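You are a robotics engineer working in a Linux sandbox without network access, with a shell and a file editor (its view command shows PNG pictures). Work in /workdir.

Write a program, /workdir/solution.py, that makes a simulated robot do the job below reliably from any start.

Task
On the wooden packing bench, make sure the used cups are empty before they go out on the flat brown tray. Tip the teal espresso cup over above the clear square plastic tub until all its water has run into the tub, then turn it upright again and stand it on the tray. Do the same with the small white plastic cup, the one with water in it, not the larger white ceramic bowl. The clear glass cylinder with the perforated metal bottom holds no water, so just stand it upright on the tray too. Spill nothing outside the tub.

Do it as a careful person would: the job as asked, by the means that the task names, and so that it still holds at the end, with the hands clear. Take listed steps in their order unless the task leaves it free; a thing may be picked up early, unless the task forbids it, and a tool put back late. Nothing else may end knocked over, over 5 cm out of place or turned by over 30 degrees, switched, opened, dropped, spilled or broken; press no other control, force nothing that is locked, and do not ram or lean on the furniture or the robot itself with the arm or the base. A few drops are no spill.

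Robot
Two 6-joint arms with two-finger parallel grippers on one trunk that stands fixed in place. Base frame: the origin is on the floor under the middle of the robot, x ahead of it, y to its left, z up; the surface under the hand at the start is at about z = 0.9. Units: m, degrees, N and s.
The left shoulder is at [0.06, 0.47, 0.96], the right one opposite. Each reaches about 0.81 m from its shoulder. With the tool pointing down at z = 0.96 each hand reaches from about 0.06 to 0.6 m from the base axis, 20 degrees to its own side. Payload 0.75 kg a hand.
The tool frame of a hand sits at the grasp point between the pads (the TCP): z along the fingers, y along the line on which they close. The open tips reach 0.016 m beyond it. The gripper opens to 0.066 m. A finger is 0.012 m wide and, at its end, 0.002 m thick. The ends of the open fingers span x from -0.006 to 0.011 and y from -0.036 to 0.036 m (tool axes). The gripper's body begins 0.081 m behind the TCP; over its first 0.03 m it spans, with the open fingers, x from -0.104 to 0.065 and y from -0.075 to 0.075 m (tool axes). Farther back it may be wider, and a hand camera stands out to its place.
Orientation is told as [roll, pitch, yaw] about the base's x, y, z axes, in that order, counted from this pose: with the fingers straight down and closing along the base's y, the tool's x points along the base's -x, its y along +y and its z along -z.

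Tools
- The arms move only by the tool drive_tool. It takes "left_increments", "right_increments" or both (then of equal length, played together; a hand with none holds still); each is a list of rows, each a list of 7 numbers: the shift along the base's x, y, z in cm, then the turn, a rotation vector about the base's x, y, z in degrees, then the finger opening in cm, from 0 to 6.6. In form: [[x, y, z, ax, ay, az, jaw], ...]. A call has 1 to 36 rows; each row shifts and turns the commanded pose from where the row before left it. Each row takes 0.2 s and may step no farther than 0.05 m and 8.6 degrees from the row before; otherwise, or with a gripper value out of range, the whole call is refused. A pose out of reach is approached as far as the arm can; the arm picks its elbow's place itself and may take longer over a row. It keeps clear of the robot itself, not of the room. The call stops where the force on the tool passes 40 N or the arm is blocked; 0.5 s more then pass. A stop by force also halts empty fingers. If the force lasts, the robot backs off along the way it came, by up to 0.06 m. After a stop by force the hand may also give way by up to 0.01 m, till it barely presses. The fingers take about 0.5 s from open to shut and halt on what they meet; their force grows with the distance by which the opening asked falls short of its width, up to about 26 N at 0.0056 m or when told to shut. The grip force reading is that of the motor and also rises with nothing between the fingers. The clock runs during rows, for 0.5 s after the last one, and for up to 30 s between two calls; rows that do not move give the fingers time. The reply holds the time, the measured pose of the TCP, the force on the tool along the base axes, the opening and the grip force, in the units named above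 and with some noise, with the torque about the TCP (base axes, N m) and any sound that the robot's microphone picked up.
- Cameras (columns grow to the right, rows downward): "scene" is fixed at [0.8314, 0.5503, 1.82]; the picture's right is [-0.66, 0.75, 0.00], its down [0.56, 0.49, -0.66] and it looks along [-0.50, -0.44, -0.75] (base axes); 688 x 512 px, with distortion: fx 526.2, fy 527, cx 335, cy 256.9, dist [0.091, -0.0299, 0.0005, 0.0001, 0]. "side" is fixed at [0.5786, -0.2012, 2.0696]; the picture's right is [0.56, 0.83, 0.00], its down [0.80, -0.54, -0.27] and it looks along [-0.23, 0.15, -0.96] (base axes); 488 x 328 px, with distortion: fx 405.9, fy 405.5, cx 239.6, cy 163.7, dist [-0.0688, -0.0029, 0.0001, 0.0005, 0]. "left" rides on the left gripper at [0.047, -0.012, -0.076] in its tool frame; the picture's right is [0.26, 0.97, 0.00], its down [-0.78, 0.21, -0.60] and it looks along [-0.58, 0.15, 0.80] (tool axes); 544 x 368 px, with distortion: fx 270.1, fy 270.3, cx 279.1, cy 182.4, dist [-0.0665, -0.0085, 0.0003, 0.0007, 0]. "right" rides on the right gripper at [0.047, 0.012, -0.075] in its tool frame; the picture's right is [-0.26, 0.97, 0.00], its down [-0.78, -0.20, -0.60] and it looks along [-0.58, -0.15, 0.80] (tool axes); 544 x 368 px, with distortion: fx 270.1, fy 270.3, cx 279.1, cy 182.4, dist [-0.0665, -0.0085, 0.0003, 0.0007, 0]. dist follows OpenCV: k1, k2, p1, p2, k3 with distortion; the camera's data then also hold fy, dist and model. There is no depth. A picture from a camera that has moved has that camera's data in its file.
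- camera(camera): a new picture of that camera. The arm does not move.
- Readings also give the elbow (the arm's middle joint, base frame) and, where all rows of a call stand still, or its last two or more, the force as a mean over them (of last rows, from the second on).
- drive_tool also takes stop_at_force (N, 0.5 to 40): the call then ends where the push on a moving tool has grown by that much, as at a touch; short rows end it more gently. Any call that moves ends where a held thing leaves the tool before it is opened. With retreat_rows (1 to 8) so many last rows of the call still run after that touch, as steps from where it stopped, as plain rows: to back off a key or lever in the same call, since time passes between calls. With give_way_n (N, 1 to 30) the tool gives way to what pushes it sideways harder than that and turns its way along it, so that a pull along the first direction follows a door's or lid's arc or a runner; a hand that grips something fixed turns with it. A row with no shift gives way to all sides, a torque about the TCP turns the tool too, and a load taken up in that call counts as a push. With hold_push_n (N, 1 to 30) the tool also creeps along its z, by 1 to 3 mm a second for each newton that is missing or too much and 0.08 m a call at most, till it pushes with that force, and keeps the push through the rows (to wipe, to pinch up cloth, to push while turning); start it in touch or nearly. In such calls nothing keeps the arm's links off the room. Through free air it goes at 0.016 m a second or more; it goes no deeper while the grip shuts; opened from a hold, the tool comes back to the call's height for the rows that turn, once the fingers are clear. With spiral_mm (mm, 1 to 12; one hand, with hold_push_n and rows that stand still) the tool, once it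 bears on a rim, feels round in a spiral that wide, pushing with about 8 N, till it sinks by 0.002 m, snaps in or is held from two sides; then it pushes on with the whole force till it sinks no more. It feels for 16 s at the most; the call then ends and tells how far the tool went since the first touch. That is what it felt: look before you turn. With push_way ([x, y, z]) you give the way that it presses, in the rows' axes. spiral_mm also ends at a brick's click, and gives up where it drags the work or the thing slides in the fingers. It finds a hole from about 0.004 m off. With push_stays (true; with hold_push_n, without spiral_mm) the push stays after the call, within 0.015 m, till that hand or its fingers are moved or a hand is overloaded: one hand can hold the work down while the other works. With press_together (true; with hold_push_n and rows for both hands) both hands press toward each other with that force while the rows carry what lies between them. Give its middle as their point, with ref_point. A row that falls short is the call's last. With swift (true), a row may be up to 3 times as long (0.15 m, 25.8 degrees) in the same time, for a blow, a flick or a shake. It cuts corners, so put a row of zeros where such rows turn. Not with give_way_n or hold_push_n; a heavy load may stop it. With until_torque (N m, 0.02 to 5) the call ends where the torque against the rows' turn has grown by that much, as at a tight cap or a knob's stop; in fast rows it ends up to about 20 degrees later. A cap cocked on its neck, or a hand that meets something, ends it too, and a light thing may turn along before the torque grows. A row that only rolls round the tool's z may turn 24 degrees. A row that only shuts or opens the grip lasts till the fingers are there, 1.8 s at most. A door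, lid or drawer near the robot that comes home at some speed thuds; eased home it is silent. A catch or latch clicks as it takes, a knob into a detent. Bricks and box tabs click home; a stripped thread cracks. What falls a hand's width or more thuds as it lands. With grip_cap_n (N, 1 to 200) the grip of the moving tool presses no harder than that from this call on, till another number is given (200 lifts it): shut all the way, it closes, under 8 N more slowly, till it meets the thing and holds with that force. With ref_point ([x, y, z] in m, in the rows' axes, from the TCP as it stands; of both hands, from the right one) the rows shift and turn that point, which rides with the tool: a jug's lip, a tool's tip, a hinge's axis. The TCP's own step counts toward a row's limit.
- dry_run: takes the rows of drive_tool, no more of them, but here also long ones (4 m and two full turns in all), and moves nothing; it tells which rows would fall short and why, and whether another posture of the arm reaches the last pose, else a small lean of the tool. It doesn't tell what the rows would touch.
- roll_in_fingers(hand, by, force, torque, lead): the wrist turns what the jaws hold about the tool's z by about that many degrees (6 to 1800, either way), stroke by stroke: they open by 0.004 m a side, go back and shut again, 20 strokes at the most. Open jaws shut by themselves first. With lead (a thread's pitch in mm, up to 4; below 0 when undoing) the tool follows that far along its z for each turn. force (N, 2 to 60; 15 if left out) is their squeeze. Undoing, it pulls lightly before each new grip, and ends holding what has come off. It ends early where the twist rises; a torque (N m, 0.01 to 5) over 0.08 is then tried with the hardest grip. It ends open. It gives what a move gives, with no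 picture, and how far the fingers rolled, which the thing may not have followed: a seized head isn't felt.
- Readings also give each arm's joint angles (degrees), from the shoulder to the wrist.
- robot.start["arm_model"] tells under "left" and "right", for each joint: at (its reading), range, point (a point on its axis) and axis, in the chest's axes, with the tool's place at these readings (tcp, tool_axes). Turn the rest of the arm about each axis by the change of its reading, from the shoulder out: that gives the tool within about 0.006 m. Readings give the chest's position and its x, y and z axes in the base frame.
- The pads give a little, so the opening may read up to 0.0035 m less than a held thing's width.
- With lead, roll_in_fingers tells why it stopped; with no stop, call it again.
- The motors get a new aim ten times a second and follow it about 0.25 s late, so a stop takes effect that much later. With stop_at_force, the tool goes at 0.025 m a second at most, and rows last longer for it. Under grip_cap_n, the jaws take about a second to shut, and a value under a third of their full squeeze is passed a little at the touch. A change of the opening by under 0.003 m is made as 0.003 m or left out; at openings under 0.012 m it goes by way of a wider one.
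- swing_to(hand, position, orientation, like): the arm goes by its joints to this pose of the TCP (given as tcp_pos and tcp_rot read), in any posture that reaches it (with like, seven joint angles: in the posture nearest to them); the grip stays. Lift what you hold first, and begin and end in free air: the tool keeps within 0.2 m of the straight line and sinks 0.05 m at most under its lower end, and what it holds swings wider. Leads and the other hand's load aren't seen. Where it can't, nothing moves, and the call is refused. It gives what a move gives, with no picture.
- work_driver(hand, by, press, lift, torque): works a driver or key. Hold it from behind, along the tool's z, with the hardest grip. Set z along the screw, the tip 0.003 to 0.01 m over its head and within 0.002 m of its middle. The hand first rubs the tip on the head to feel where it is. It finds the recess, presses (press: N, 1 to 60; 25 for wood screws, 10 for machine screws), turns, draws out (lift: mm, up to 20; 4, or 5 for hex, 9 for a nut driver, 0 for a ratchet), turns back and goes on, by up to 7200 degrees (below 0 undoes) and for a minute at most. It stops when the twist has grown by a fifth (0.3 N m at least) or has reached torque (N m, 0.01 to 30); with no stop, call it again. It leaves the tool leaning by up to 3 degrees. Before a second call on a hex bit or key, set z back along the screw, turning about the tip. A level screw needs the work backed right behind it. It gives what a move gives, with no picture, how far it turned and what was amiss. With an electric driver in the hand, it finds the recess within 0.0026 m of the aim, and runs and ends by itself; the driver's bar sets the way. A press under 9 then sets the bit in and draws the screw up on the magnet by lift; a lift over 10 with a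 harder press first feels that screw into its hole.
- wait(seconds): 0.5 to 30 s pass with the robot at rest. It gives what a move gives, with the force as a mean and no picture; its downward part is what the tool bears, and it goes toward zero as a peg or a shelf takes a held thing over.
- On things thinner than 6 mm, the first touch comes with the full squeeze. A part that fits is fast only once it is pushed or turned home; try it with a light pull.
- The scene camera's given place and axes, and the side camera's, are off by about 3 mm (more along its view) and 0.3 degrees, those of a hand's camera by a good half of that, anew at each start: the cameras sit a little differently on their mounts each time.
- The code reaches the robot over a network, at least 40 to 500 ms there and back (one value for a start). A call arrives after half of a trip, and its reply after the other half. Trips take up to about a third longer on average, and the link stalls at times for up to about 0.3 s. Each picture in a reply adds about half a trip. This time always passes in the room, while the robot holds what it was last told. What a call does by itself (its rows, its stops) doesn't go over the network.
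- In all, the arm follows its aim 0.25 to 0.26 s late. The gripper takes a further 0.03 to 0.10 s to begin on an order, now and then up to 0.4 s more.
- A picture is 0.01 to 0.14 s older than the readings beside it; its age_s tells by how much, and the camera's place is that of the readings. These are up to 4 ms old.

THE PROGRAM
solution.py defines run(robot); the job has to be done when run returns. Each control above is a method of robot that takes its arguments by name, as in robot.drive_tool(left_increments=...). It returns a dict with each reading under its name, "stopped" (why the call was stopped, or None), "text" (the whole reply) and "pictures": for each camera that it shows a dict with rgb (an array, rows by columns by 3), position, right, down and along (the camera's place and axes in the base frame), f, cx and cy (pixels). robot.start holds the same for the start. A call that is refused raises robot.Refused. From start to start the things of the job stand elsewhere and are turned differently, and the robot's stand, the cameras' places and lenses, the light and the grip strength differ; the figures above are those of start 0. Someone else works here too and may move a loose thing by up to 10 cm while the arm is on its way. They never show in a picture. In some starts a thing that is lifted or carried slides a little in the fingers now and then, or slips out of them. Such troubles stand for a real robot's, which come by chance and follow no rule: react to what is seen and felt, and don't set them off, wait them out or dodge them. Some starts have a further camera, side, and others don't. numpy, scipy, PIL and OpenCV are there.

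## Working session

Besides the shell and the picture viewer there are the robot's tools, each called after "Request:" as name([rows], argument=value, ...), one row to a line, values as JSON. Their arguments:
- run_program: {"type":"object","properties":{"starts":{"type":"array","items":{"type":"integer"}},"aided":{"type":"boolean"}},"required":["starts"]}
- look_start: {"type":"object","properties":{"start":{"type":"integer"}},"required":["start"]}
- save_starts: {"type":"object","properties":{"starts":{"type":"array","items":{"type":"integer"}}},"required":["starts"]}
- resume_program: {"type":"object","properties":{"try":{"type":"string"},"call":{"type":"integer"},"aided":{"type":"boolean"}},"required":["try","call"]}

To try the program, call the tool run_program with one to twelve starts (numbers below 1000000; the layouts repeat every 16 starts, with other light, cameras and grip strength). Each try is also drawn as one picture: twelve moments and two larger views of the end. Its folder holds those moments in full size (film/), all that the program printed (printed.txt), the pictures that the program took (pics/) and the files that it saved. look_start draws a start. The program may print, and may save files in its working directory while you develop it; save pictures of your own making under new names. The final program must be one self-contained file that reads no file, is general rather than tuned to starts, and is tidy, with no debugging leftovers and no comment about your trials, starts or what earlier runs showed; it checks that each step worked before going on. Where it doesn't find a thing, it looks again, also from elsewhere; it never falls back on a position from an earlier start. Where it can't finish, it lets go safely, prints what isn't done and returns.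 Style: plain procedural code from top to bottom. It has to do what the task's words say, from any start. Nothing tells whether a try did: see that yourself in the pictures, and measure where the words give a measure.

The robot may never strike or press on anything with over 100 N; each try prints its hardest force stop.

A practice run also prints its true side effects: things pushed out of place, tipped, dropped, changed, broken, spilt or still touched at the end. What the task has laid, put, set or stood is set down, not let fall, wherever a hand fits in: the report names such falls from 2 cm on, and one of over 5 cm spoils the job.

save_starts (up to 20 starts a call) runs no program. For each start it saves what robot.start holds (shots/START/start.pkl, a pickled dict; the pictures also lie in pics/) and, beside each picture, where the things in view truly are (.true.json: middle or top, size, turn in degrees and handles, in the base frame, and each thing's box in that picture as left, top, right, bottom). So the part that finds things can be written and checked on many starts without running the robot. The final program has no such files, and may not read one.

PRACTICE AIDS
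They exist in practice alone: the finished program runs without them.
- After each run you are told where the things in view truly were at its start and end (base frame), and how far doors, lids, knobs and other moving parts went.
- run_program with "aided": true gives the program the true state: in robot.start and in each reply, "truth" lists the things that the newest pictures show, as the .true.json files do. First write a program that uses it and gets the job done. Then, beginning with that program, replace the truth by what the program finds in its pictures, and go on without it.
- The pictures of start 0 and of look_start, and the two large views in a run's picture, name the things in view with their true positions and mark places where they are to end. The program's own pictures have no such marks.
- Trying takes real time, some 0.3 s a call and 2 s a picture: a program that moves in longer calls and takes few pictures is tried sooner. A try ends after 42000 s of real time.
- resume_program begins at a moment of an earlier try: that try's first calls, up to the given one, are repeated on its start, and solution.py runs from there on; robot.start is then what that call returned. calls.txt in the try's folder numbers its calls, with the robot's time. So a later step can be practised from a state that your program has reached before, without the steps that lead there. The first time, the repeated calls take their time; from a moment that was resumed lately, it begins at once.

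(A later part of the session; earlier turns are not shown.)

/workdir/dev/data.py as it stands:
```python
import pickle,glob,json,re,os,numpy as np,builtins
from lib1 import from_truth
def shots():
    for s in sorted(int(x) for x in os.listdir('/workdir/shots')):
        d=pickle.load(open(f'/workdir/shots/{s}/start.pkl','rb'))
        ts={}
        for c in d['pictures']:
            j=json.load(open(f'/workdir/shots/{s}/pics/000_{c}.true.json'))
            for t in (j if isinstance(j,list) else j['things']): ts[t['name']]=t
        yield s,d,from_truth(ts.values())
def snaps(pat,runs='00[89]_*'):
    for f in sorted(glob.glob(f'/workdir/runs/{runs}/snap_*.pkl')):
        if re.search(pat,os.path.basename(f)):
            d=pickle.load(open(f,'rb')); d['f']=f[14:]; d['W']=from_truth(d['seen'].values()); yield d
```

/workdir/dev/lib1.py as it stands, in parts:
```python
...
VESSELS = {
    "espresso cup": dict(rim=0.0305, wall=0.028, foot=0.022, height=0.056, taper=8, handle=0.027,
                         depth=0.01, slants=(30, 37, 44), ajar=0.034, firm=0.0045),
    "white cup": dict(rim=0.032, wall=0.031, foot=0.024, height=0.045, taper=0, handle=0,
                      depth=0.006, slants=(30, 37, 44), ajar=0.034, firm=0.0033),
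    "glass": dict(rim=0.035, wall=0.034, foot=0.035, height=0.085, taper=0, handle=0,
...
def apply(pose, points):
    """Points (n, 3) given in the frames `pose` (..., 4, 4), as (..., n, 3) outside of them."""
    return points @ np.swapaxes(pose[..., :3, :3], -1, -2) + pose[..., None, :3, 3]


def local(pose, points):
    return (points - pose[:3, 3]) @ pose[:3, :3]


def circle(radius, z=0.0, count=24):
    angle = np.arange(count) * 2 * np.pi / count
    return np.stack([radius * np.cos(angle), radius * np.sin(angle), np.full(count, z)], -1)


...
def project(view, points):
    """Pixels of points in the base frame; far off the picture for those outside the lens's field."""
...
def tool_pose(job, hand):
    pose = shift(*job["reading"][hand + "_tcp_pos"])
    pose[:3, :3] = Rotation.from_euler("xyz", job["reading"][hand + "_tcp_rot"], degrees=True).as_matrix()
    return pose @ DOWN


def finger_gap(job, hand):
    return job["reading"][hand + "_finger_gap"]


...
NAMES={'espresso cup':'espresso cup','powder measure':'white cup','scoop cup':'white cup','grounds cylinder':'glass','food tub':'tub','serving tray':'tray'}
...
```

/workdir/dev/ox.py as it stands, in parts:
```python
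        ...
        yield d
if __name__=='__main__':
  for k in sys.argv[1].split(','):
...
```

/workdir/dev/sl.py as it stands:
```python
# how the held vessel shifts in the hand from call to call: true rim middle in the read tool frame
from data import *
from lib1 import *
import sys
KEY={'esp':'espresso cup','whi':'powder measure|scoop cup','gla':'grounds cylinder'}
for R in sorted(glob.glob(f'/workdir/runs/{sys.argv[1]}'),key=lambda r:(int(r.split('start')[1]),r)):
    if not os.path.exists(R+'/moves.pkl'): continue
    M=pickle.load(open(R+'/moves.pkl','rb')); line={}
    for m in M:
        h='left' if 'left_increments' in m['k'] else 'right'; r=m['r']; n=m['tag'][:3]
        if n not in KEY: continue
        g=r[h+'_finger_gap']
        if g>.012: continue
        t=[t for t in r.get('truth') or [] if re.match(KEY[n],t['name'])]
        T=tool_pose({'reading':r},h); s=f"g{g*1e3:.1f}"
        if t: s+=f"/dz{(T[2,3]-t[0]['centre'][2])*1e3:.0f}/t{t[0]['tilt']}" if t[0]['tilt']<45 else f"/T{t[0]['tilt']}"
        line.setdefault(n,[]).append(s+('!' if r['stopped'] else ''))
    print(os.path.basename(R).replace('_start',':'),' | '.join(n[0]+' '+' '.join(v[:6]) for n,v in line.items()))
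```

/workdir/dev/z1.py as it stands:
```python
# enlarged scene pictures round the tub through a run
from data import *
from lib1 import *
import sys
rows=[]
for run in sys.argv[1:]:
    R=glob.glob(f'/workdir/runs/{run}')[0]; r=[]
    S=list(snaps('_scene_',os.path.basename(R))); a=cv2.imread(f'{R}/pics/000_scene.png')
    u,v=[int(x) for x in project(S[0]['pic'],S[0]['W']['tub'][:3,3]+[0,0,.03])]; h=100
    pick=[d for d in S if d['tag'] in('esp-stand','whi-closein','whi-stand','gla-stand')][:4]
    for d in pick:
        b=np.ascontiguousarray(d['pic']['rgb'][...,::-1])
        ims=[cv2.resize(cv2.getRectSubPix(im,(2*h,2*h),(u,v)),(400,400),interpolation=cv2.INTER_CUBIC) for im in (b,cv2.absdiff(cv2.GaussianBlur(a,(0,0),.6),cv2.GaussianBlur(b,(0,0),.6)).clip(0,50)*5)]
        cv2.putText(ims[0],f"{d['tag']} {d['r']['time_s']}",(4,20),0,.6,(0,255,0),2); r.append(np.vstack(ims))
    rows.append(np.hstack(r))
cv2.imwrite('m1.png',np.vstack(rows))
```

```bash
cd /workdir/dev; python3 sl.py '023*'; cd ../runs; sed -n 7,32p 023_start135/log.txt | cut -c1-250; echo; sed -n 6,30p 023_start23/log.txt | cut -c1-290
```

```text
023:23 e g8.6/dz22/t10 g0.0/T72! g0.0/T72 g0.0/T72 g0.0/T72 g0.0/T72 | w g5.4/dz23/t4 g6.2/dz20/t3 g6.2/dz17/t4 g5.9/T108 g5.9/dz24/t42 g5.9/dz19/t3 | g g2.4/dz16/t3 g2.4/dz16/t3
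023:135 e g8.6/dz23/t7 g7.5/dz30/t8 g7.3/T104 g7.3/dz25/t10 | w g5.5/dz18/t2 g5.5/dz14/t3 g5.5/T109 g2.9/dz22/t9 | g g2.2/dz16/t3 g2.2/dz50/t11 g2.0/dz55/t5
023:160 e g7.4/dz23/t3 g7.4/dz18/t4 g5.5/T98 g5.5/dz25/t13 | w g3.7/dz21/t1 g3.7/dz23/t0 g3.7/T113 g3.5/dz23/t0 | g g2.5/dz14/t5 g2.5/dz13/t5
023:164 e g7.2/dz10/t11 g6.0/dz16/t12 g6.0/T100 g5.4/dz11/t18 | w g6.3/dz6/t14 g5.1/dz13/t14 g4.8/T97 g4.8/dz11/t18 | g g4.5/dz22/t0 g4.5/dz21/t1
023:176 e g6.8/dz10/t7 g6.8/dz12/t4 g6.8/T110 g6.8/dz18/t2 | w g6.1/dz18/t1 g6.1/dz19/t2 g6.1/T114 g6.1/dz19/t1 | g g3.4/dz15/t4 g3.4/dz15/t2
023:177 e g7.5/dz20/t2 g7.1/dz23/t3 g6.8/T111 g6.8/dz22/t1 | w g3.7/dz17/t3 g3.7/dz17/t2 g3.4/T111 g3.4/dz18/t1 | g g0.0/dz16/t0 g0.0/dz111/t0 g2.7/dz12/t3 g2.7/dz12/t3
023:179 e g6.2/dz20/t3 g5.6/dz23/t3 g5.5/T109 g5.1/dz26/t5 | w g4.5/dz17/t4 g4.5/dz17/t5 g4.4/T109 g2.7/dz19/t7 | g g4.5/dz16/t2 g0.0/dz62/t19! g0.0/dz180/t19 g0.0/dz25/t16 g0.0/dz116/t18 g3.5/dz13/t8
023:181 e g5.8/dz15/t8 g5.8/dz16/t7 g5.7/T111 g5.6/dz14/t7 | w g4.0/dz13/t2 g3.7/dz14/t1 g3.7/T112 g3.7/dz14/t2 | g g4.6/dz15/t3 g4.3/dz14/t6
023:183 e g9.0/dz23/t8 g8.0/dz31/t6 g7.8/T106 g7.8/dz26/t8 | w g6.2/dz16/t4 g5.9/dz14/t5 g5.9/T108 g5.2/dz20/t5 | g g2.4/dz13/t3 g2.2/dz19/t3
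023:185 e g7.4/dz11/t5 g7.2/dz14/t3 g7.2/T108 g5.9/dz14/t13 | w g6.1/dz9/t2 g6.1/dz15/t2 g5.1/T109 g5.1/dz9/t5 | g g4.4/dz15/t4 g4.0/dz16/t4
023:187 e g7.3/dz19/t6 g6.7/dz17/t9 g6.5/T104 g6.0/dz20/t10 | w g9.2/dz8/t5 g5.8/dz9/t13 g5.8/T103 g5.8/dz12/t12 | g g3.2/dz15/t5 g2.9/dz16/t4
023:191 e g7.0/dz16/t11 g5.6/dz17/t13 g5.2/T99 g4.2/dz23/t17 | w g8.6/dz10/t1 g7.2/dz13/t2 g7.0/T113 g7.0/dz13/t3 | g g4.6/dz25/t0 g4.4/dz23/t1
   find espresso cup hand 0.035 top [1.76] (array([ 0.333, -0.279,  0.965]), -20) ('err', array([ 3., -7.,  9.]), 0)
   find tub 2 0.13 top [1.85 2.35] (array([ 0.444, -0.061,  0.9  ]), 0) ('err', array([5., 6., 0.]), -88)
5 esp-closein-closein rows9 t 8.3 right [0.3071, -0.2703, 0.9547] [-11.7, -44.1, 85.7] lag [ 0. -0.  4.] F [-3.9, -1.4, 5.8] gap 0.0086 [18.8, -18.9, 0.0, 142.9, 59.0, 39.7, -104.2]  
      truth espresso cup [0.34, -0.28, 0.932] -25.0 7 [0.897, 0.966]
7 esp-pour rows11 t 11.2 right [0.4011, -0.0681, 1.0934] [-9.7, -43.6, 110.0] lag [-2. -1. -7.] F [-15.7, -12.3, -9.3] gap 0.0075 [36.4, 16.6, 0.0, 72.4, 40.0, 70.1, -76.7]  
      truth espresso cup [0.437, -0.059, 1.063] 2.0 8 [1.03, 1.096]
   find tub 2 0.13 top [1.87 1.53] (array([ 0.441, -0.06 ,  0.9  ]), 0) ('err', array([2., 7., 0.]), -88)
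11 esp-pour rows25 t 17.2 right [0.4208, -0.0939, 1.0479] [26.9, 64.4, -165.1] lag [  2.   4. -21.] F [9.4, 18.9, -1.7] gap 0.0073 [66.6, 23.2, 0.0, 83.8, -70.3, 75.6, -89.6]  
      truth espresso cup [0.451, -0.055, 1.057] 77.0 104 [1.019, 1.095]
12 esp-stand rows30 t 23.8 right [0.418, 0.1199, 0.9897] [-10.8, -42.6, 71.3] lag [ -3.  -1. -10.] F [-11.9, -19.3, -2.5] gap 0.0073 [59.5, 44.4, 0.0, 45.3, -3.8, 46.8, -6.1]  
      truth espresso cup [0.452, 0.104, 0.965] -38.0 10 [0.931, 0.999]
   find tray 2 0.13 top [1.91 1.77] (array([0.43 , 0.222, 0.9  ]), 0) ('err', array([-0.,  2., -0.]), 0)
16 esp-stand-setdown-withdraw rows14 t 27.8 right [0.405, 0.0967, 1.0073] [-10.5, -41.3, 70.8] lag [  2.   2. -32.] F [16.4, 26.6, 3.5] gap 0.0341 [59.6, 37.4, 0.0, 54.0, -4.1, 46.4, -5.6]  
      truth espresso cup [0.454, 0.115, 0.932] -18.0 0 [0.904, 0.96]
   find espresso cup hand 0.035 top [1.77] (array([0.442, 0.116, 0.962]), -20) ('err', array([ 1., -3.,  2.]), -2)
18 whi-closein-closein rows10 t 30.9 right [0.4432, -0.2303, 0.9839] [0.8, -36.0, 52.4] lag [ 0.  1. -8.] F [12.7, 5.2, 0.7] gap 0.0341 [24.8, 1.5, 0.0, 110.6, 27.0, 38.6, -44.7]  
   find white cup hand 0.035 top [1.55] (array([ 0.49 , -0.234,  0.945]), 0) ('err', array([ 3., -5.,  0.]), -68)
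   find tub 2 0.13 top [1.84 2.41] (array([ 0.443, -0.061,  0.9  ]), 0) ('err', array([4., 6., 0.]), -88)
22 whi-closein-closein rows9 t 34.1 right [0.4675, -0.2124, 0.9408] [0.0, -37.8, 52.4] lag [0. 0. 2.] F [-1.1, -0.5, 3.0] gap 0.0055 [25.8, 9.5, 0.0, 109.9, 33.2, 30.2, -51.1]  
      truth white cup [0.484, -0.227, 0.923] 63.0 2 [0.899, 0.947]
24 whi-pour rows10 t 36.8 right [0.4297, -0.0353, 1.0873] [-0.3, -36.6, 28.2] lag [-1. -3. -6.] F [-12.0, -18.9, -10.2] gap 0.0055 [55.1, 21.1, 0.0, 63.3, -17.8, 63.4, 30.4]  
      truth white cup [0.44, -0.059, 1.073] 37.0 3 [1.048, 1.098]
   find tub 2 0.13 top [1.9  1.05] (array([ 0.442, -0.061,  0.9  ]), 0) ('err', array([3., 6., 0.]), -88)
28 whi-pour rows24 t 42.6 right [0.4762, -0.0679, 1.0658] [73.9, 57.1, -12.3] lag [ 1.  1. -6.] F [6.2, 4.4, 4.2] gap 0.0055 [26.0, 26.5, 0.0, 84.2, 90.3, 64.0, 39.2]  
      truth white cup [0.44, -0.054, 1.052] 41.0 109 [1.002, 1.102]
29 whi-stand rows29 t 49.0 right [0.3136, 0.1272, 0.9809] [0.1, -36.5, 79.0] lag [-2. -4. -7.] F [-13.0, -25.4, -6.2] gap 0.0029 [64.3, 38.7, 0.0, 54.3, 11.1, 52.1, -18.8]  

1 esp-closein-closein rows13 t 5.2 right [0.2822, -0.3051, 1.0006] [-11.4, -43.8, 80.7] lag [-2. -1.  5.] F [-1.0, -0.9, 6.8] gap 0.034 [13.2, -33.8, 0.0, 143.3, 46.7, 49.1, -87.9]  
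   find espresso cup hand 0.035 top [1.73] (array([ 0.329, -0.278,  0.965]), -20) ('err', array([-1., -7.,  9.]), 0)
   find tub 2 0.13 top [2.39 2.45] (array([ 0.438, -0.072,  0.9  ]), 0) ('err', array([-1., -5.,  0.]), -88)
5 esp-closein-closein rows9 t 8.3 right [0.3036, -0.2662, 0.9552] [-11.8, -44.5, 80.9] lag [0. 1. 5.] F [1.1, 1.2, 9.1] gap 0.0086 [22.5, -21.2, 0.0, 145.0, 59.1, 33.7, -98.0]  
      truth espresso cup [0.338, -0.276, 0.933] -20.0 10 [0.896, 0.97]
7 esp-pour rows11 t 11.2 right [0.3683, -0.1385, 1.0986] [-10.0, -43.6, 106.7] lag [-29. -56.  -1.] F [0.7, 1.2, -0.4] gap 0.0 [31.4, 1.7, 0.0, 91.6, 41.4, 67.6, -81.0] stopped in row 9 (right hand): the held thing left the tool; the commanded pose is now the measured one ['stopped in row 
      truth espresso cup [0.391, -0.185, 0.922] 65.0 72 [0.867, 0.977]
8 esp-letgo-withdraw rows6 t 13.0 right [0.3727, -0.1666, 1.1763] [-8.2, -43.3, 105.5] lag [ 3.  3. -9.] F [-2.5, 0.3, -8.2] gap 0.0 [27.2, 1.6, 0.0, 76.4, 39.8, 83.0, -73.3]  
   find espresso cup 3 0.13 top [1.65 1.37 0.49] (array([ 0.388, -0.203,  0.956]), 160) ('err', array([  2.,  -6., -21.]), 95)
12 esp-closein-closein rows7 t 15.6 right [0.3892, -0.2599, 1.0064] [-12.4, -44.0, 138.4] lag [-1.  0. 11.] F [2.3, 1.1, 7.1] gap 0.034 [12.3, 13.1, 0.0, 94.7, 42.4, 89.9, -128.1]  
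   find espresso cup hand 0.035 top [1.2] (array([ 0.395, -0.173,  0.947]), 175) ('err', array([ 10.,  24., -30.]), 110)
14 esp-closein-closein rows4 t 17.3 right [0.3893, -0.2341, 0.9845] [-10.2, -44.5, 129.6] lag [-1. -4. -2.] F [14.1, 2.2, 1.0] gap 0.034 [15.4, 13.2, 0.0, 99.0, 45.2, 81.1, -122.9]  
   find espresso cup hand 0.035 top [1.11] (array([ 0.395, -0.175,  0.947]), 180) ('err', array([ 10.,  22., -30.]), 115)
   find tub 2 0.13 top [2.44 2.3 ] (array([ 0.44 , -0.071,  0.9  ]), 0) ('err', array([ 1., -4.,  0.]), -88)
18 esp-closein-closein rows9 t 20.4 right [0.3682, -0.189, 0.9439] [-12.2, -43.9, 131.0] lag [-2. -1.  7.] F [0.2, -1.0, 4.8] gap 0.0 [22.5, 15.0, 0.0, 104.9, 48.9, 70.2, -125.3]  
      truth espresso cup [0.397, -0.139, 0.922] 64.0 72 [0.867, 0.977]
      truth tub [0.443, -0.051, 0.947] 87.0 0 [0.9, 0.995]
19 esp-closein-closein-withdraw rows6 t 22.2 right [0.3813, -0.2165, 1.0115] [-8.9, -44.8, 128.8] lag [ -2.   0. -13.] F [-1.2, 1.2, -9.4] gap 0.0 [18.1, 11.5, 0.0, 96.0, 45.2, 83.3, -117.0]  
   find espresso cup 3 0.13 top [1.25 1.13 1.14] (array([ 0.394, -0.155,  0.956]), -60) ('err', array([  3.,  -4., -21.]), -124)
23 esp-closein-closein rows8 t 25.0 right [0.3524, -0.1967, 0.9924] [-10.8, -42.8, 90.1] lag [-1. -1. -3.] F [15.1, 6.2, -0.6] gap 0.034 [28.7, -7.4, 0.0, 122.8, 48.2, 41.8, -87.8]  
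   find espresso cup hand 0.035 top [1.41] (array([ 0.401, -0.145,  0.947]), 120) ('err', array([ 10.,   6., -30.]), 56)
25 esp-closein-closein rows4 t 26.6 right [0.3573, -0.1878, 0.9957] [-12.6, -43.7, 91.2] lag [-4. -2.  9.] F [0.8, -1.2, 6.9] gap 0.034 [29.8, -6.7, 0.0, 122.0, 49.4, 40.0, -88.5]  
   find espresso cup hand 0.035 top [1.49] (array([ 0.401, -0.145,  0.947]), 120) ('err', array([ 10.,   6., -30.]), 56)
   find tub 2 0.13 top [1.99 2.2 ] (array([ 0.444, -0.054,  0.9  ]), -5) ('err', array([ 1., -3.,  0.]), -92)
29 esp-closein-closein rows9 t 29.7 right [0.3712, -0.1392, 0.945] [-12.4, -43.7, 91.1] lag [-3. -0.  8.] F [0.0, 0.0, 5.0] gap 0.0 [35.8, 5.0, 0.0, 119.1, 57.8, 30.7, -95.1]  
```

```bash
cd /workdir/runs; sed -n 6,36p 023_start164/log.txt | cut -c1-210; echo; grep -v truth 023_start179/log.txt | cut -c1-130 | sed -n 6,70p
```

```text
1 esp-closein-closein rows7 t 4.4 right [0.373, -0.5076, 1.0102] [9.2, -30.0, 2.9] lag [-2.  1.  4.] F [0.5, 1.7, 7.6] gap 0.0339 [-19.0, -22.7, 0.0, 127.9, 24.8, 52.5, -35.8]  
   find espresso cup hand 0.035 top [1.61] (array([ 0.397, -0.453,  0.947]), 165) ('err', array([-11.,  12.,  -9.]), 3)
   find tub 2 0.13 top [2.04 2.43] (array([ 0.553, -0.277,  0.9  ]), 5) ('err', array([ 3., -3.,  0.]), 1)
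5 esp-closein-closein rows10 t 9.3 right [0.4033, -0.4799, 0.9398] [9.2, -30.3, 2.8] lag [-0.  1.  3.] F [-3.0, -0.6, 6.1] gap 0.0072 [-10.8, -12.4, 0.0, 133.6, 28.7, 34.6, -36.5]  
      truth espresso cup [0.387, -0.462, 0.93] 175.0 11 [0.892, 0.967]
7 esp-pour rows12 t 13.0 right [0.5389, -0.3048, 1.0933] [7.7, -29.9, -54.7] lag [-2. -0. -7.] F [-17.0, -11.0, -11.6] gap 0.006 [29.9, 21.5, 0.0, 59.4, -28.7, 87.7, 80.8]  
      truth espresso cup [0.553, -0.27, 1.077] 118.0 12 [1.038, 1.116]
   find tub 2 0.13 top [1.74 1.81] (array([ 0.554, -0.277,  0.9  ]), 5) ('err', array([ 4., -3., -0.]), 1)
11 esp-pour rows24 t 20.1 right [0.5211, -0.2908, 1.062] [-50.4, 76.8, -144.7] lag [-4.  1. -7.] F [-15.4, 2.3, -1.2] gap 0.006 [-2.3, 23.6, 0.0, 90.1, 82.9, 85.5, 76.9]  
      truth espresso cup [0.555, -0.285, 1.071] -32.0 100 [1.015, 1.127]
12 esp-stand rows32 t 27.3 right [0.4362, -0.015, 0.9787] [8.1, -28.8, 23.3] lag [-1. -7. -7.] F [-12.7, -17.0, -4.1] gap 0.0054 [52.5, 28.7, 0.0, 69.5, -7.9, 52.9, 30.3]  
      truth espresso cup [0.409, 0.02, 0.968] -169.0 18 [0.925, 1.012]
   find tray 2 0.13 top [2.16 2.36] (array([0.48 , 0.015, 0.9  ]), 0) ('err', array([ 0., -5., -0.]), 0)
16 esp-stand-setdown-withdraw rows14 t 32.5 right [0.4199, -0.025, 1.0047] [7.5, -27.6, 23.6] lag [ -0.  -1. -28.] F [1.5, 1.9, -6.9] gap 0.0345 [53.3, 25.0, 0.0, 70.1, -7.7, 57.4, 30.4]  
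      truth espresso cup [0.416, 0.029, 0.932] -171.0 0 [0.904, 0.96]
   find espresso cup hand 0.035 top [1.82] (array([0.432, 0.017, 0.947]), -175) ('err', array([  2., -14., -13.]), -4)
18 whi-closein-closein rows14 t 36.8 right [0.5471, -0.5181, 0.9961] [0.1, -30.2, 0.0] lag [-3.  2. -0.] F [1.4, 0.3, 6.5] gap 0.0345 [-7.1, 8.0, 0.0, 97.5, 5.3, 44.7, -10.0]  
   find white cup hand 0.035 top [1.09] (array([ 0.565, -0.486,  0.936]), 0) ('err', array([-10.,   2.,  -9.]), -25)
   find tub 2 0.13 top [2.14 2.49] (array([ 0.553, -0.277,  0.9  ]), 5) ('err', array([ 3., -3., -0.]), 1)
22 whi-closein-closein rows9 t 41.1 right [0.5665, -0.518, 0.9324] [0.2, -30.5, -0.4] lag [-2. -1.  2.] F [2.9, -2.2, 9.1] gap 0.0063 [-6.7, 15.4, 0.0, 100.0, 6.0, 34.5, -10.5]  
      truth white cup [0.57, -0.493, 0.926] 34.0 14 [0.895, 0.957]
24 whi-pour rows11 t 44.6 right [0.5767, -0.301, 1.087] [0.6, -29.9, 46.1] lag [-1. -5. -6.] F [-19.9, -3.8, -10.7] gap 0.0051 [12.1, 20.9, 0.0, 61.2, 17.4, 73.6, -35.6]  
      truth white cup [0.561, -0.276, 1.074] 83.0 14 [1.041, 1.107]
   find tub 2 0.13 top [1.75 1.84] (array([ 0.554, -0.277,  0.9  ]), 5) ('err', array([ 4., -3., -0.]), 1)
28 whi-pour rows25 t 51.9 right [0.5448, -0.2463, 1.0732] [-84.9, 57.7, 88.9] lag [ 0. -1.  1.] F [2.4, 0.5, 5.0] gap 0.0048 [40.3, 12.0, 0.0, 109.9, -114.6, 52.0, -18.4]  
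      truth white cup [0.549, -0.268, 1.046] -32.0 97 [1.01, 1.082]
29 whi-stand rows30 t 58.7 right [0.4393, -0.1292, 0.9803] [0.0, -30.3, 30.2] lag [-2. -2.  1.] F [1.7, 0.9, 6.0] gap 0.0048 [44.8, 12.8, 0.0, 94.0, -10.5, 44.2, 20.2]  
      truth white cup [0.424, -0.091, 0.969] 67.0 18 [0.934, 1.003]
   find tray 2 0.13 top [1.87 2.21] (array([0.482, 0.015, 0.9  ]), 0) ('err', array([ 2., -5.,  0.]), 0)
33 whi-stand-setdown-withdraw rows14 t 64.0 right [0.421, -0.141, 1.0017] [-1.0, -28.0, 30.4] lag [ -1.  -2. -20.] F [1.7, 1.7, -8.1] gap 0.0339 [45.6, 9.0, 0.0, 94.2, -10.4, 50.3, 20.2]  
      truth espresso cup [0.417, 0.031, 0.932] -171.0 0 [0.904, 0.96]

1 esp-closein-closein rows8 t 4.4 right [0.3876, -0.4216, 1.0093] [9.4, -30.0, -39.8] lag [-2.  0.  3.] F [1.2, 0.0, 6.4] gap 0.03
   find espresso cup hand 0.035 top [1.82] (array([ 0.434, -0.41 ,  0.959]), 65) ('err', array([-1.,  5.,  3.]), -7)
   find tub 2 0.13 top [2.13 2.56] (array([ 0.489, -0.194,  0.9  ]), 0) ('err', array([-1.,  6., -0.]), -90)
5 esp-closein-closein rows9 t 9.4 right [0.4182, -0.4346, 0.9505] [9.4, -30.1, -39.6] lag [-2.  0.  3.] F [-1.4, 1.7, 5.8] gap 0.0
7 esp-pour rows15 t 13.9 right [0.5248, -0.2119, 1.0823] [9.6, -29.2, 48.6] lag [-1. -3. -7.] F [-18.8, -7.1, -10.6] gap 0.0056 [2
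   find tub 2 0.13 top [1.85 1.75] (array([ 0.488, -0.194,  0.9  ]), 0) ('err', array([-2.,  6.,  0.]), -90)
11 esp-pour rows27 t 21.8 right [0.4738, -0.1549, 1.0678] [-79.2, 53.6, 103.0] lag [ 0.  0. -3.] F [3.9, 1.7, 4.2] gap 0.0055 [54.
12 esp-stand rows32 t 29.1 right [0.4147, 0.0328, 0.9881] [8.5, -29.0, 27.7] lag [-1. -2. -8.] F [-13.6, -21.7, -7.7] gap 0.0051 [
   find tray 2 0.13 top [1.67 2.13] (array([0.475, 0.074, 0.9  ]), 0) ('err', array([-5.,  4.,  0.]), 0)
16 esp-stand-setdown-withdraw rows14 t 34.6 right [0.4021, 0.0203, 1.0146] [7.7, -27.8, 27.7] lag [  2.   2. -28.] F [3.5, 3.2, -5
   find espresso cup hand 0.035 top [1.87] (array([0.401, 0.057, 0.965]), 130) ('err', array([-5.,  5.,  5.]), -4)
18 whi-closein-closein rows13 t 38.8 right [0.5461, -0.4166, 0.9969] [0.3, -30.2, -0.2] lag [-2.  1.  1.] F [-0.3, 1.2, 5.5] gap 0
   find white cup hand 0.035 top [1.43] (array([ 0.573, -0.451,  0.948]), 0) ('err', array([-4.,  2.,  3.]), -19)
   find tub 2 0.13 top [2.36 2.67] (array([ 0.489, -0.193,  0.9  ]), 0) ('err', array([-1.,  7.,  0.]), -90)
22 whi-closein-closein rows9 t 43.8 right [0.5749, -0.4186, 0.941] [0.0, -30.3, 0.2] lag [-2.  2.  0.] F [3.7, 1.0, 7.1] gap 0.004
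24 whi-pour rows12 t 47.6 right [0.4866, -0.1632, 1.0876] [-0.5, -29.7, 5.9] lag [-2. -1. -5.] F [-13.6, -12.8, -9.7] gap 0.0045 [
   find tub 2 0.13 top [2.09 1.29] (array([ 0.489, -0.194,  0.9  ]), 0) ('err', array([-1.,  6.,  0.]), -90)
28 whi-pour rows23 t 54.8 right [0.521, -0.1997, 1.0707] [84.8, 58.3, 0.9] lag [-0.  2. -1.] F [3.2, 2.5, 5.1] gap 0.0044 [8.5, 30
29 whi-stand rows28 t 61.3 right [0.3782, -0.025, 0.9895] [-0.1, -30.4, 50.9] lag [ 0. -2.  0.] F [2.7, 2.5, 6.5] gap 0.0027 [55.2
   find tray 2 0.13 top [1.59 1.98] (array([0.475, 0.074, 0.9  ]), 0) ('err', array([-5.,  4.,  0.]), 0)
33 whi-stand-setdown-withdraw rows14 t 66.8 right [0.3643, -0.0417, 1.0093] [-0.1, -27.9, 51.0] lag [  0.  -1. -23.] F [1.1, 0.2, 
   find white cup hand 0.035 top [1.2] (array([ 0.398, -0.04 ,  0.954]), 51) ('err', array([-6.,  2.,  5.]), -24)
35 gla-gohome rows12 t 70.6 right [0.2997, -0.4682, 1.1564] [0.2, 0.8, -0.2] lag [-1.  2. -1.] F [-5.7, 0.9, -9.7] gap 0.0337 [0.3
36 gla-closein-closein rows6 t 72.7 left [0.4063, 0.4407, 1.0477] [-0.1, -10.4, -7.0] lag [-2.  1.  4.] F [-0.5, 1.1, 5.7] gap 0.0
   find glass hand 0.035 top [1.07] None 
   find glass 3 0.13 top [1.14 1.39 1.36] (array([0.416, 0.475, 0.985]), 0) ('err', array([-2.,  2.,  0.]), -68)
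40 gla-closein-closein rows4 t 76.1 left [0.4041, 0.5068, 1.0435] [0.1, -9.9, -0.3] lag [-1. -2. -0.] F [4.9, 0.4, 5.6] gap 0.042 
   find glass hand 0.035 top [1.] (array([0.414, 0.47 , 0.979]), 0) ('err', array([-4., -3., -6.]), -68)
42 gla-closein-closein rows10 t 80.1 left [0.415, 0.5035, 0.9598] [0.1, -10.5, -0.3] lag [-2. -0.  3.] F [2.5, 0.4, 9.4] gap 0.004
44 gla-stand rows12 t 84.2 left [0.4698, 0.2169, 1.0134] [0.0, -9.8, -34.7] lag [-7. 26.  7.] F [10.0, -5.5, 6.1] gap 0.0 [31.5, 1
45 gla-letgo-withdraw rows7 t 86.5 left [0.463, 0.221, 1.1311] [0.1, -10.4, -34.8] lag [-1. -0.  6.] F [-18.2, 11.0, -13.6] gap 0.
   find glass 3 0.13 top [0.9  1.17 0.61] (array([0.469, 0.267, 0.985]), 0) ('err', array([ -4., -11., -22.]), -61)
49 gla-closein-closein rows5 t 90.1 left [0.4778, 0.2999, 1.0372] [-0.4, -8.8, -30.1] lag [ 2. -2. -7.] F [17.4, -6.9, 4.8] gap 0.
   find glass hand 0.035 top [1.08] (array([0.459, 0.254, 0.991]), 0) ('err', array([-14., -24., -16.]), -61)
51 gla-closein-closein rows10 t 93.9 left [0.4786, 0.2833, 0.9769] [0.1, -11.1, -29.6] lag [ 0.  1. 11.] F [0.5, 1.0, 5.4] gap 0.0
52 gla-closein-closein-withdraw rows7 t 96.2 left [0.4739, 0.285, 1.067] [-0.2, -8.5, -29.9] lag [  2.  -1. -10.] F [1.6, -0.3, -8
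   find glass 3 0.13 top [0.88 1.64 0.89] (array([0.472, 0.271, 0.985]), 0) ('err', array([ -2.,  -8., -21.]), -63)
56 gla-closein-closein rows7 t 100.2 left [0.4599, 0.3027, 1.0385] [1.3, -9.0, 7.1] lag [ 3. -1. -5.] F [18.8, -8.2, 5.2] gap 0.04
   find glass hand 0.035 top [1.04] (array([0.462, 0.271, 0.979]), 0) ('err', array([-12.,  -8., -27.]), -63)
58 gla-closein-closein rows10 t 104.1 left [0.4606, 0.306, 0.969] [0.1, -11.3, 7.8] lag [-0.  0. 12.] F [5.7, -1.2, 13.8] gap 0.00
60 gla-closein-closein rows7 t 107.3 left [0.4619, 0.3047, 0.965] [-0.6, -12.1, 8.0] lag [ 1. -1.  8.] F [2.7, -1.2, 13.9] gap 0.0
62 gla-stand rows10 t 111.0 left [0.4739, 0.198, 1.0054] [0.2, -10.3, -36.3] lag [-3.  7. -1.] F [4.7, -3.9, 2.3] gap 0.0 [33.2, 2
63 gla-letgo-withdraw rows7 t 113.3 left [0.4675, 0.2021, 1.1219] [0.2, -10.9, -36.4] lag [ 0. -1.  5.] F [-18.7, 11.7, -14.2] gap
   find glass 3 0.13 top [1.34 1.42 0.65] (array([0.454, 0.188, 0.985]), 0) ('err', array([-0.,  3., -4.]), -62)
67 gla-closein-closein rows4 t 116.7 left [0.4588, 0.2206, 1.0358] [0.6, -8.5, -23.1] lag [ 2. -3. -8.] F [18.1, -12.1, 5.5] gap 0
   find glass hand 0.035 top [1.09] (array([0.449, 0.188, 0.985]), 0) ('err', array([-5.,  3., -4.]), -62)
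69 gla-closein-closein rows10 t 121.1 left [0.4635, 0.2181, 0.9719] [0.2, -10.6, -22.7] lag [-1.  0.  9.] F [-4.7, 2.8, 4.0] gap 0
71 gla-closein-closein rows7 t 124.5 left [0.4638, 0.2184, 0.9649] [0.1, -10.8, -22.4] lag [-1.  1.  2.] F [2.4, -2.3, 8.9] gap 0.
73 gla-stand rows6 t 127.2 left [0.4747, 0.1949, 1.0081] [0.2, -10.0, -37.3] lag [-2.  4. -4.] F [-15.3, 11.5, -6.7] gap 0.0025 [3
   find tray 2 0.13 top [1.33 1.6 ] (array([0.475, 0.074, 0.9  ]), 0) ('err', array([-5.,  5.,  0.]), 0)
77 gla-stand-setdown-withdraw rows15 t 132.9 left [0.4724, 0.1949, 1.0585] [-0.1, -8.8, -37.5] lag [  2.  -1. -18.] F [-2.2, 1.0, 
   find glass hand 0.035 top [1.04] (array([0.446, 0.169, 0.985]), -15) ('err', array([-8.,  6., -4.]), -50)
79 gohome rows9 t 136.1 left [0.3059, 0.4689, 1.1573] [0.2, 0.3, 0.0] lag [ 6. -1. -1.] F [11.9, -1.3, 7.0] gap 0.0425 [0.4, -18.4
   find tray 2 0.13 top [1.62 2.16] (array([0.475, 0.072, 0.9  ]), 0) ('err', array([-5.,  3.,  0.]), 0)
   find espresso cup 2 0.03 top [2.11 1.42] (array([0.404, 0.054, 0.956]), 130) ('err', array([-3.,  3., -4.]), -4)
   find white cup 2 0.03 top [0.99 1.18] (array([ 0.404, -0.039,  0.945]), 0) ('err', array([-1.,  4., -4.]), -75)
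   find glass 2 0.03 top [1.4 1.5] (array([0.453, 0.166, 0.985]), 0) ('err', array([-1.,  3., -4.]), -35)
```

```bash
cd /workdir/runs; sed -n 32,70p 023_start135/log.txt | cut -c1-250; cd ../dev; python3 z1.py 023_start164
```

```text
29 whi-stand rows29 t 49.0 right [0.3136, 0.1272, 0.9809] [0.1, -36.5, 79.0] lag [-2. -4. -7.] F [-13.0, -25.4, -6.2] gap 0.0029 [64.3, 38.7, 0.0, 54.3, 11.1, 52.1, -18.8]  
      truth white cup [0.339, 0.123, 0.959] 97.0 9 [0.93, 0.988]
   find tray 2 0.13 top [1.87 1.84] (array([0.43 , 0.222, 0.9  ]), 0) ('err', array([-0.,  2., -0.]), 0)
33 whi-stand-setdown-withdraw rows14 t 53.0 right [0.3099, 0.1071, 0.9991] [0.7, -35.1, 79.1] lag [ -0.   3. -29.] F [12.4, 26.6, 1.8] gap 0.0339 [63.6, 34.3, 0.0, 58.0, 11.8, 54.4, -19.8]  
      truth espresso cup [0.455, 0.118, 0.932] -19.0 0 [0.904, 0.96]
      truth tray [0.432, 0.223, 0.908] 90.0 0 [0.9, 0.916]
      truth white cup [0.339, 0.126, 0.927] 101.0 0 [0.904, 0.949]
   find white cup hand 0.035 top [1.25] (array([0.338, 0.122, 0.954]), 27) ('err', array([-1., -4.,  5.]), -74)
35 gla-gohome rows15 t 56.8 right [0.2992, -0.4696, 1.1588] [0.3, 0.1, 0.3] lag [-1.  1.  0.] F [-9.0, 0.8, -12.5] gap 0.0339 [-0.1, -19.6, 0.0, 91.0, 0.4, 108.8, -0.3]  
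36 gla-closein-closein rows6 t 58.6 left [0.3981, 0.4276, 1.0472] [-0.3, -10.2, 0.0] lag [-1. -0.  3.] F [0.8, 1.5, 6.4] gap 0.042 [7.7, -10.0, 0.0, 104.3, -1.1, 75.6, 7.9]  
   find glass hand 0.035 top [1.42] (array([0.405, 0.459, 0.979]), 0) ('err', array([-4., -1., -6.]), 154)
38 gla-closein-closein rows10 t 61.7 left [0.4061, 0.4267, 0.9595] [0.2, -10.4, -0.1] lag [-2.  1.  3.] F [2.1, -0.1, 9.9] gap 0.0022 [8.1, -5.0, 0.0, 116.1, -2.0, 58.7, 8.8]  
      truth glass [0.403, 0.459, 0.944] -145.0 3 [0.899, 0.99]
40 gla-stand rows8 t 64.0 left [0.3755, 0.2881, 1.0085] [0.1, -10.6, -24.5] lag [-2.  1.  2.] F [-1.0, 0.8, 6.5] gap 0.0022 [30.6, -4.9, 0.0, 106.3, -1.3, 68.2, 6.4]  
      truth espresso cup [0.458, 0.059, 0.932] -15.0 0 [0.904, 0.96]
      truth tub [0.443, -0.079, 0.947] 94.0 0 [0.9, 0.995]
      truth tray [0.429, 0.162, 0.908] 93.0 0 [0.9, 0.916]
      truth white cup [0.341, 0.06, 0.927] 104.0 0 [0.904, 0.949]
      truth glass [0.388, 0.324, 0.958] -169.0 11 [0.908, 1.008]
   find tray 2 0.13 top [1.94 1.32] (array([0.429, 0.167, 0.9  ]), 3) ('err', array([-0.,  5.,  0.]), 0)
44 gla-stand rows5 t 66.0 left [0.3615, 0.2327, 1.0054] [0.0, -9.9, -33.1] lag [-3.  4. -1.] F [-9.4, 8.7, 0.0] gap 0.002 [38.7, -0.8, 0.0, 102.0, -1.1, 69.0, 5.9]  
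      truth glass [0.376, 0.262, 0.95] -178.0 5 [0.903, 0.996]
   find tray 2 0.13 top [2.17 1.39] (array([0.429, 0.165, 0.9  ]), 3) ('err', array([-0.,  3., -0.]), 0)
48 gla-stand-setdown-withdraw rows15 t 70.2 left [0.3587, 0.2318, 1.0564] [0.3, -8.2, -33.4] lag [  1.  -1. -14.] F [2.0, -2.0, -8.4] gap 0.0416 [39.2, -1.1, 0.0, 92.3, -1.2, 80.7, 5.8]  
      truth glass [0.381, 0.257, 0.946] -177.0 0 [0.904, 0.989]
   find glass hand 0.035 top [1.1] (array([0.381, 0.256, 0.985]), -33) ('err', array([-0., -1., -4.]), 144)
50 gohome rows8 t 72.5 left [0.3041, 0.4674, 1.1522] [0.0, 1.4, 0.0] lag [ 4. -2. -6.] F [2.5, -1.8, -7.3] gap 0.0416 [0.6, -18.3, 0.0, 91.1, 0.0, 108.6, 0.5]  
   find tray 2 0.13 top [2.27 2.01] (array([0.429, 0.164, 0.9  ]), 3) ('err', array([-0.,  2.,  0.]), 0)
   find espresso cup 2 0.03 top [1.56 1.69] (array([0.449, 0.067, 0.956]), -15) ('err', array([ 3.,  5., -4.]), 0)
   find white cup 2 0.03 top [1.15 1.35] (array([0.343, 0.066, 0.945]), 0) ('err', array([ 2.,  6., -4.]), -104)
   find glass 2 0.03 top [1.41 1.42] (array([0.383, 0.265, 0.985]), 0) ('err', array([ 2.,  8., -4.]), 177)
```

View /workdir/dev/m1.png

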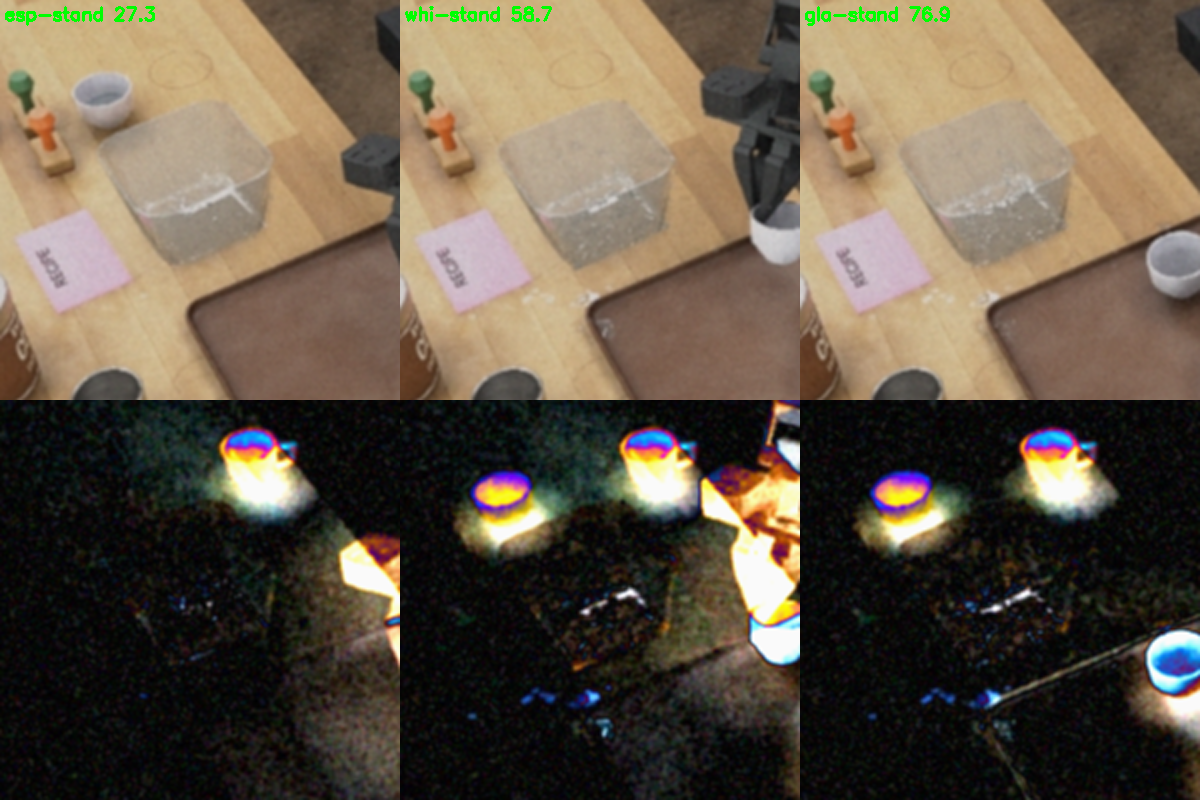

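```bash
cd /workdir/dev; cat > ih.py <<'EOF'
from data import *
from lib1 import *
def inhand(runs='023*'):
    for d in snaps('_(left|right)_',runs):
        e=d.get('extra')
        if e and e.get('inhand'):
            d['name'],d['hold'],d['hand']=e['name'],e['hold'],e['hand']; d['tool']=tool_pose({'reading':d['r']},e['hand']); d['gap']=d['r'][e['hand']+'_finger_gap']
            d['id']=d['f'].split('_start')[1].split('/')[0]+':'+os.path.basename(d['f'])[5:8]
            t=[t for t in d['truth'] or [] if NAMES.get(t['name'])==e['name']]; d['t']=t[0] if t else None
            yield d
def draw(im,view,P,col,k=1):
    for x,y in zip(*project(view,P)): cv2.circle(im,(int(k*x),int(k*y)),1,col,-1)
def sheet(ims,cols,f='m1.png'):
    ims=ims+[ims[0]*0]*(-len(ims)%cols); cv2.imwrite(f,np.vstack([np.hstack(ims[i:i+cols]) for i in range(0,len(ims),cols)]))
def crop(d,im,k=1):
    side=np.sign(local(d['hold'],np.zeros(3))[1]); c=project(d['pic'],(d['tool']@np.linalg.inv(d['hold']))[:3,3])[0]
    x=int(np.clip(c-150,0,244)); im=im[:260,x:x+300].copy(); cv2.putText(im,f"{d['id']} g{d['gap']*1e3:.1f} t{d['t']['tilt'] if d['t'] else ''}",(3,252),0,.5,(0,255,0),1); return im
if __name__=='__main__':
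    import sys; ims=[]
    for d in inhand():
        if d['name'].startswith(sys.argv[1]):
            im=np.ascontiguousarray(d['pic']['rgb'][...,::-1]); V=d['tool']@np.linalg.inv(d['hold'])
            draw(im,d['pic'],apply(V,circle(VESSELS[d['name']]['rim'],0,40)),(0,0,255)); ims.append(crop(d,im))
    sheet(ims[:36],6)
EOF
python3 ih.py whi
```

```text
(no output)
```

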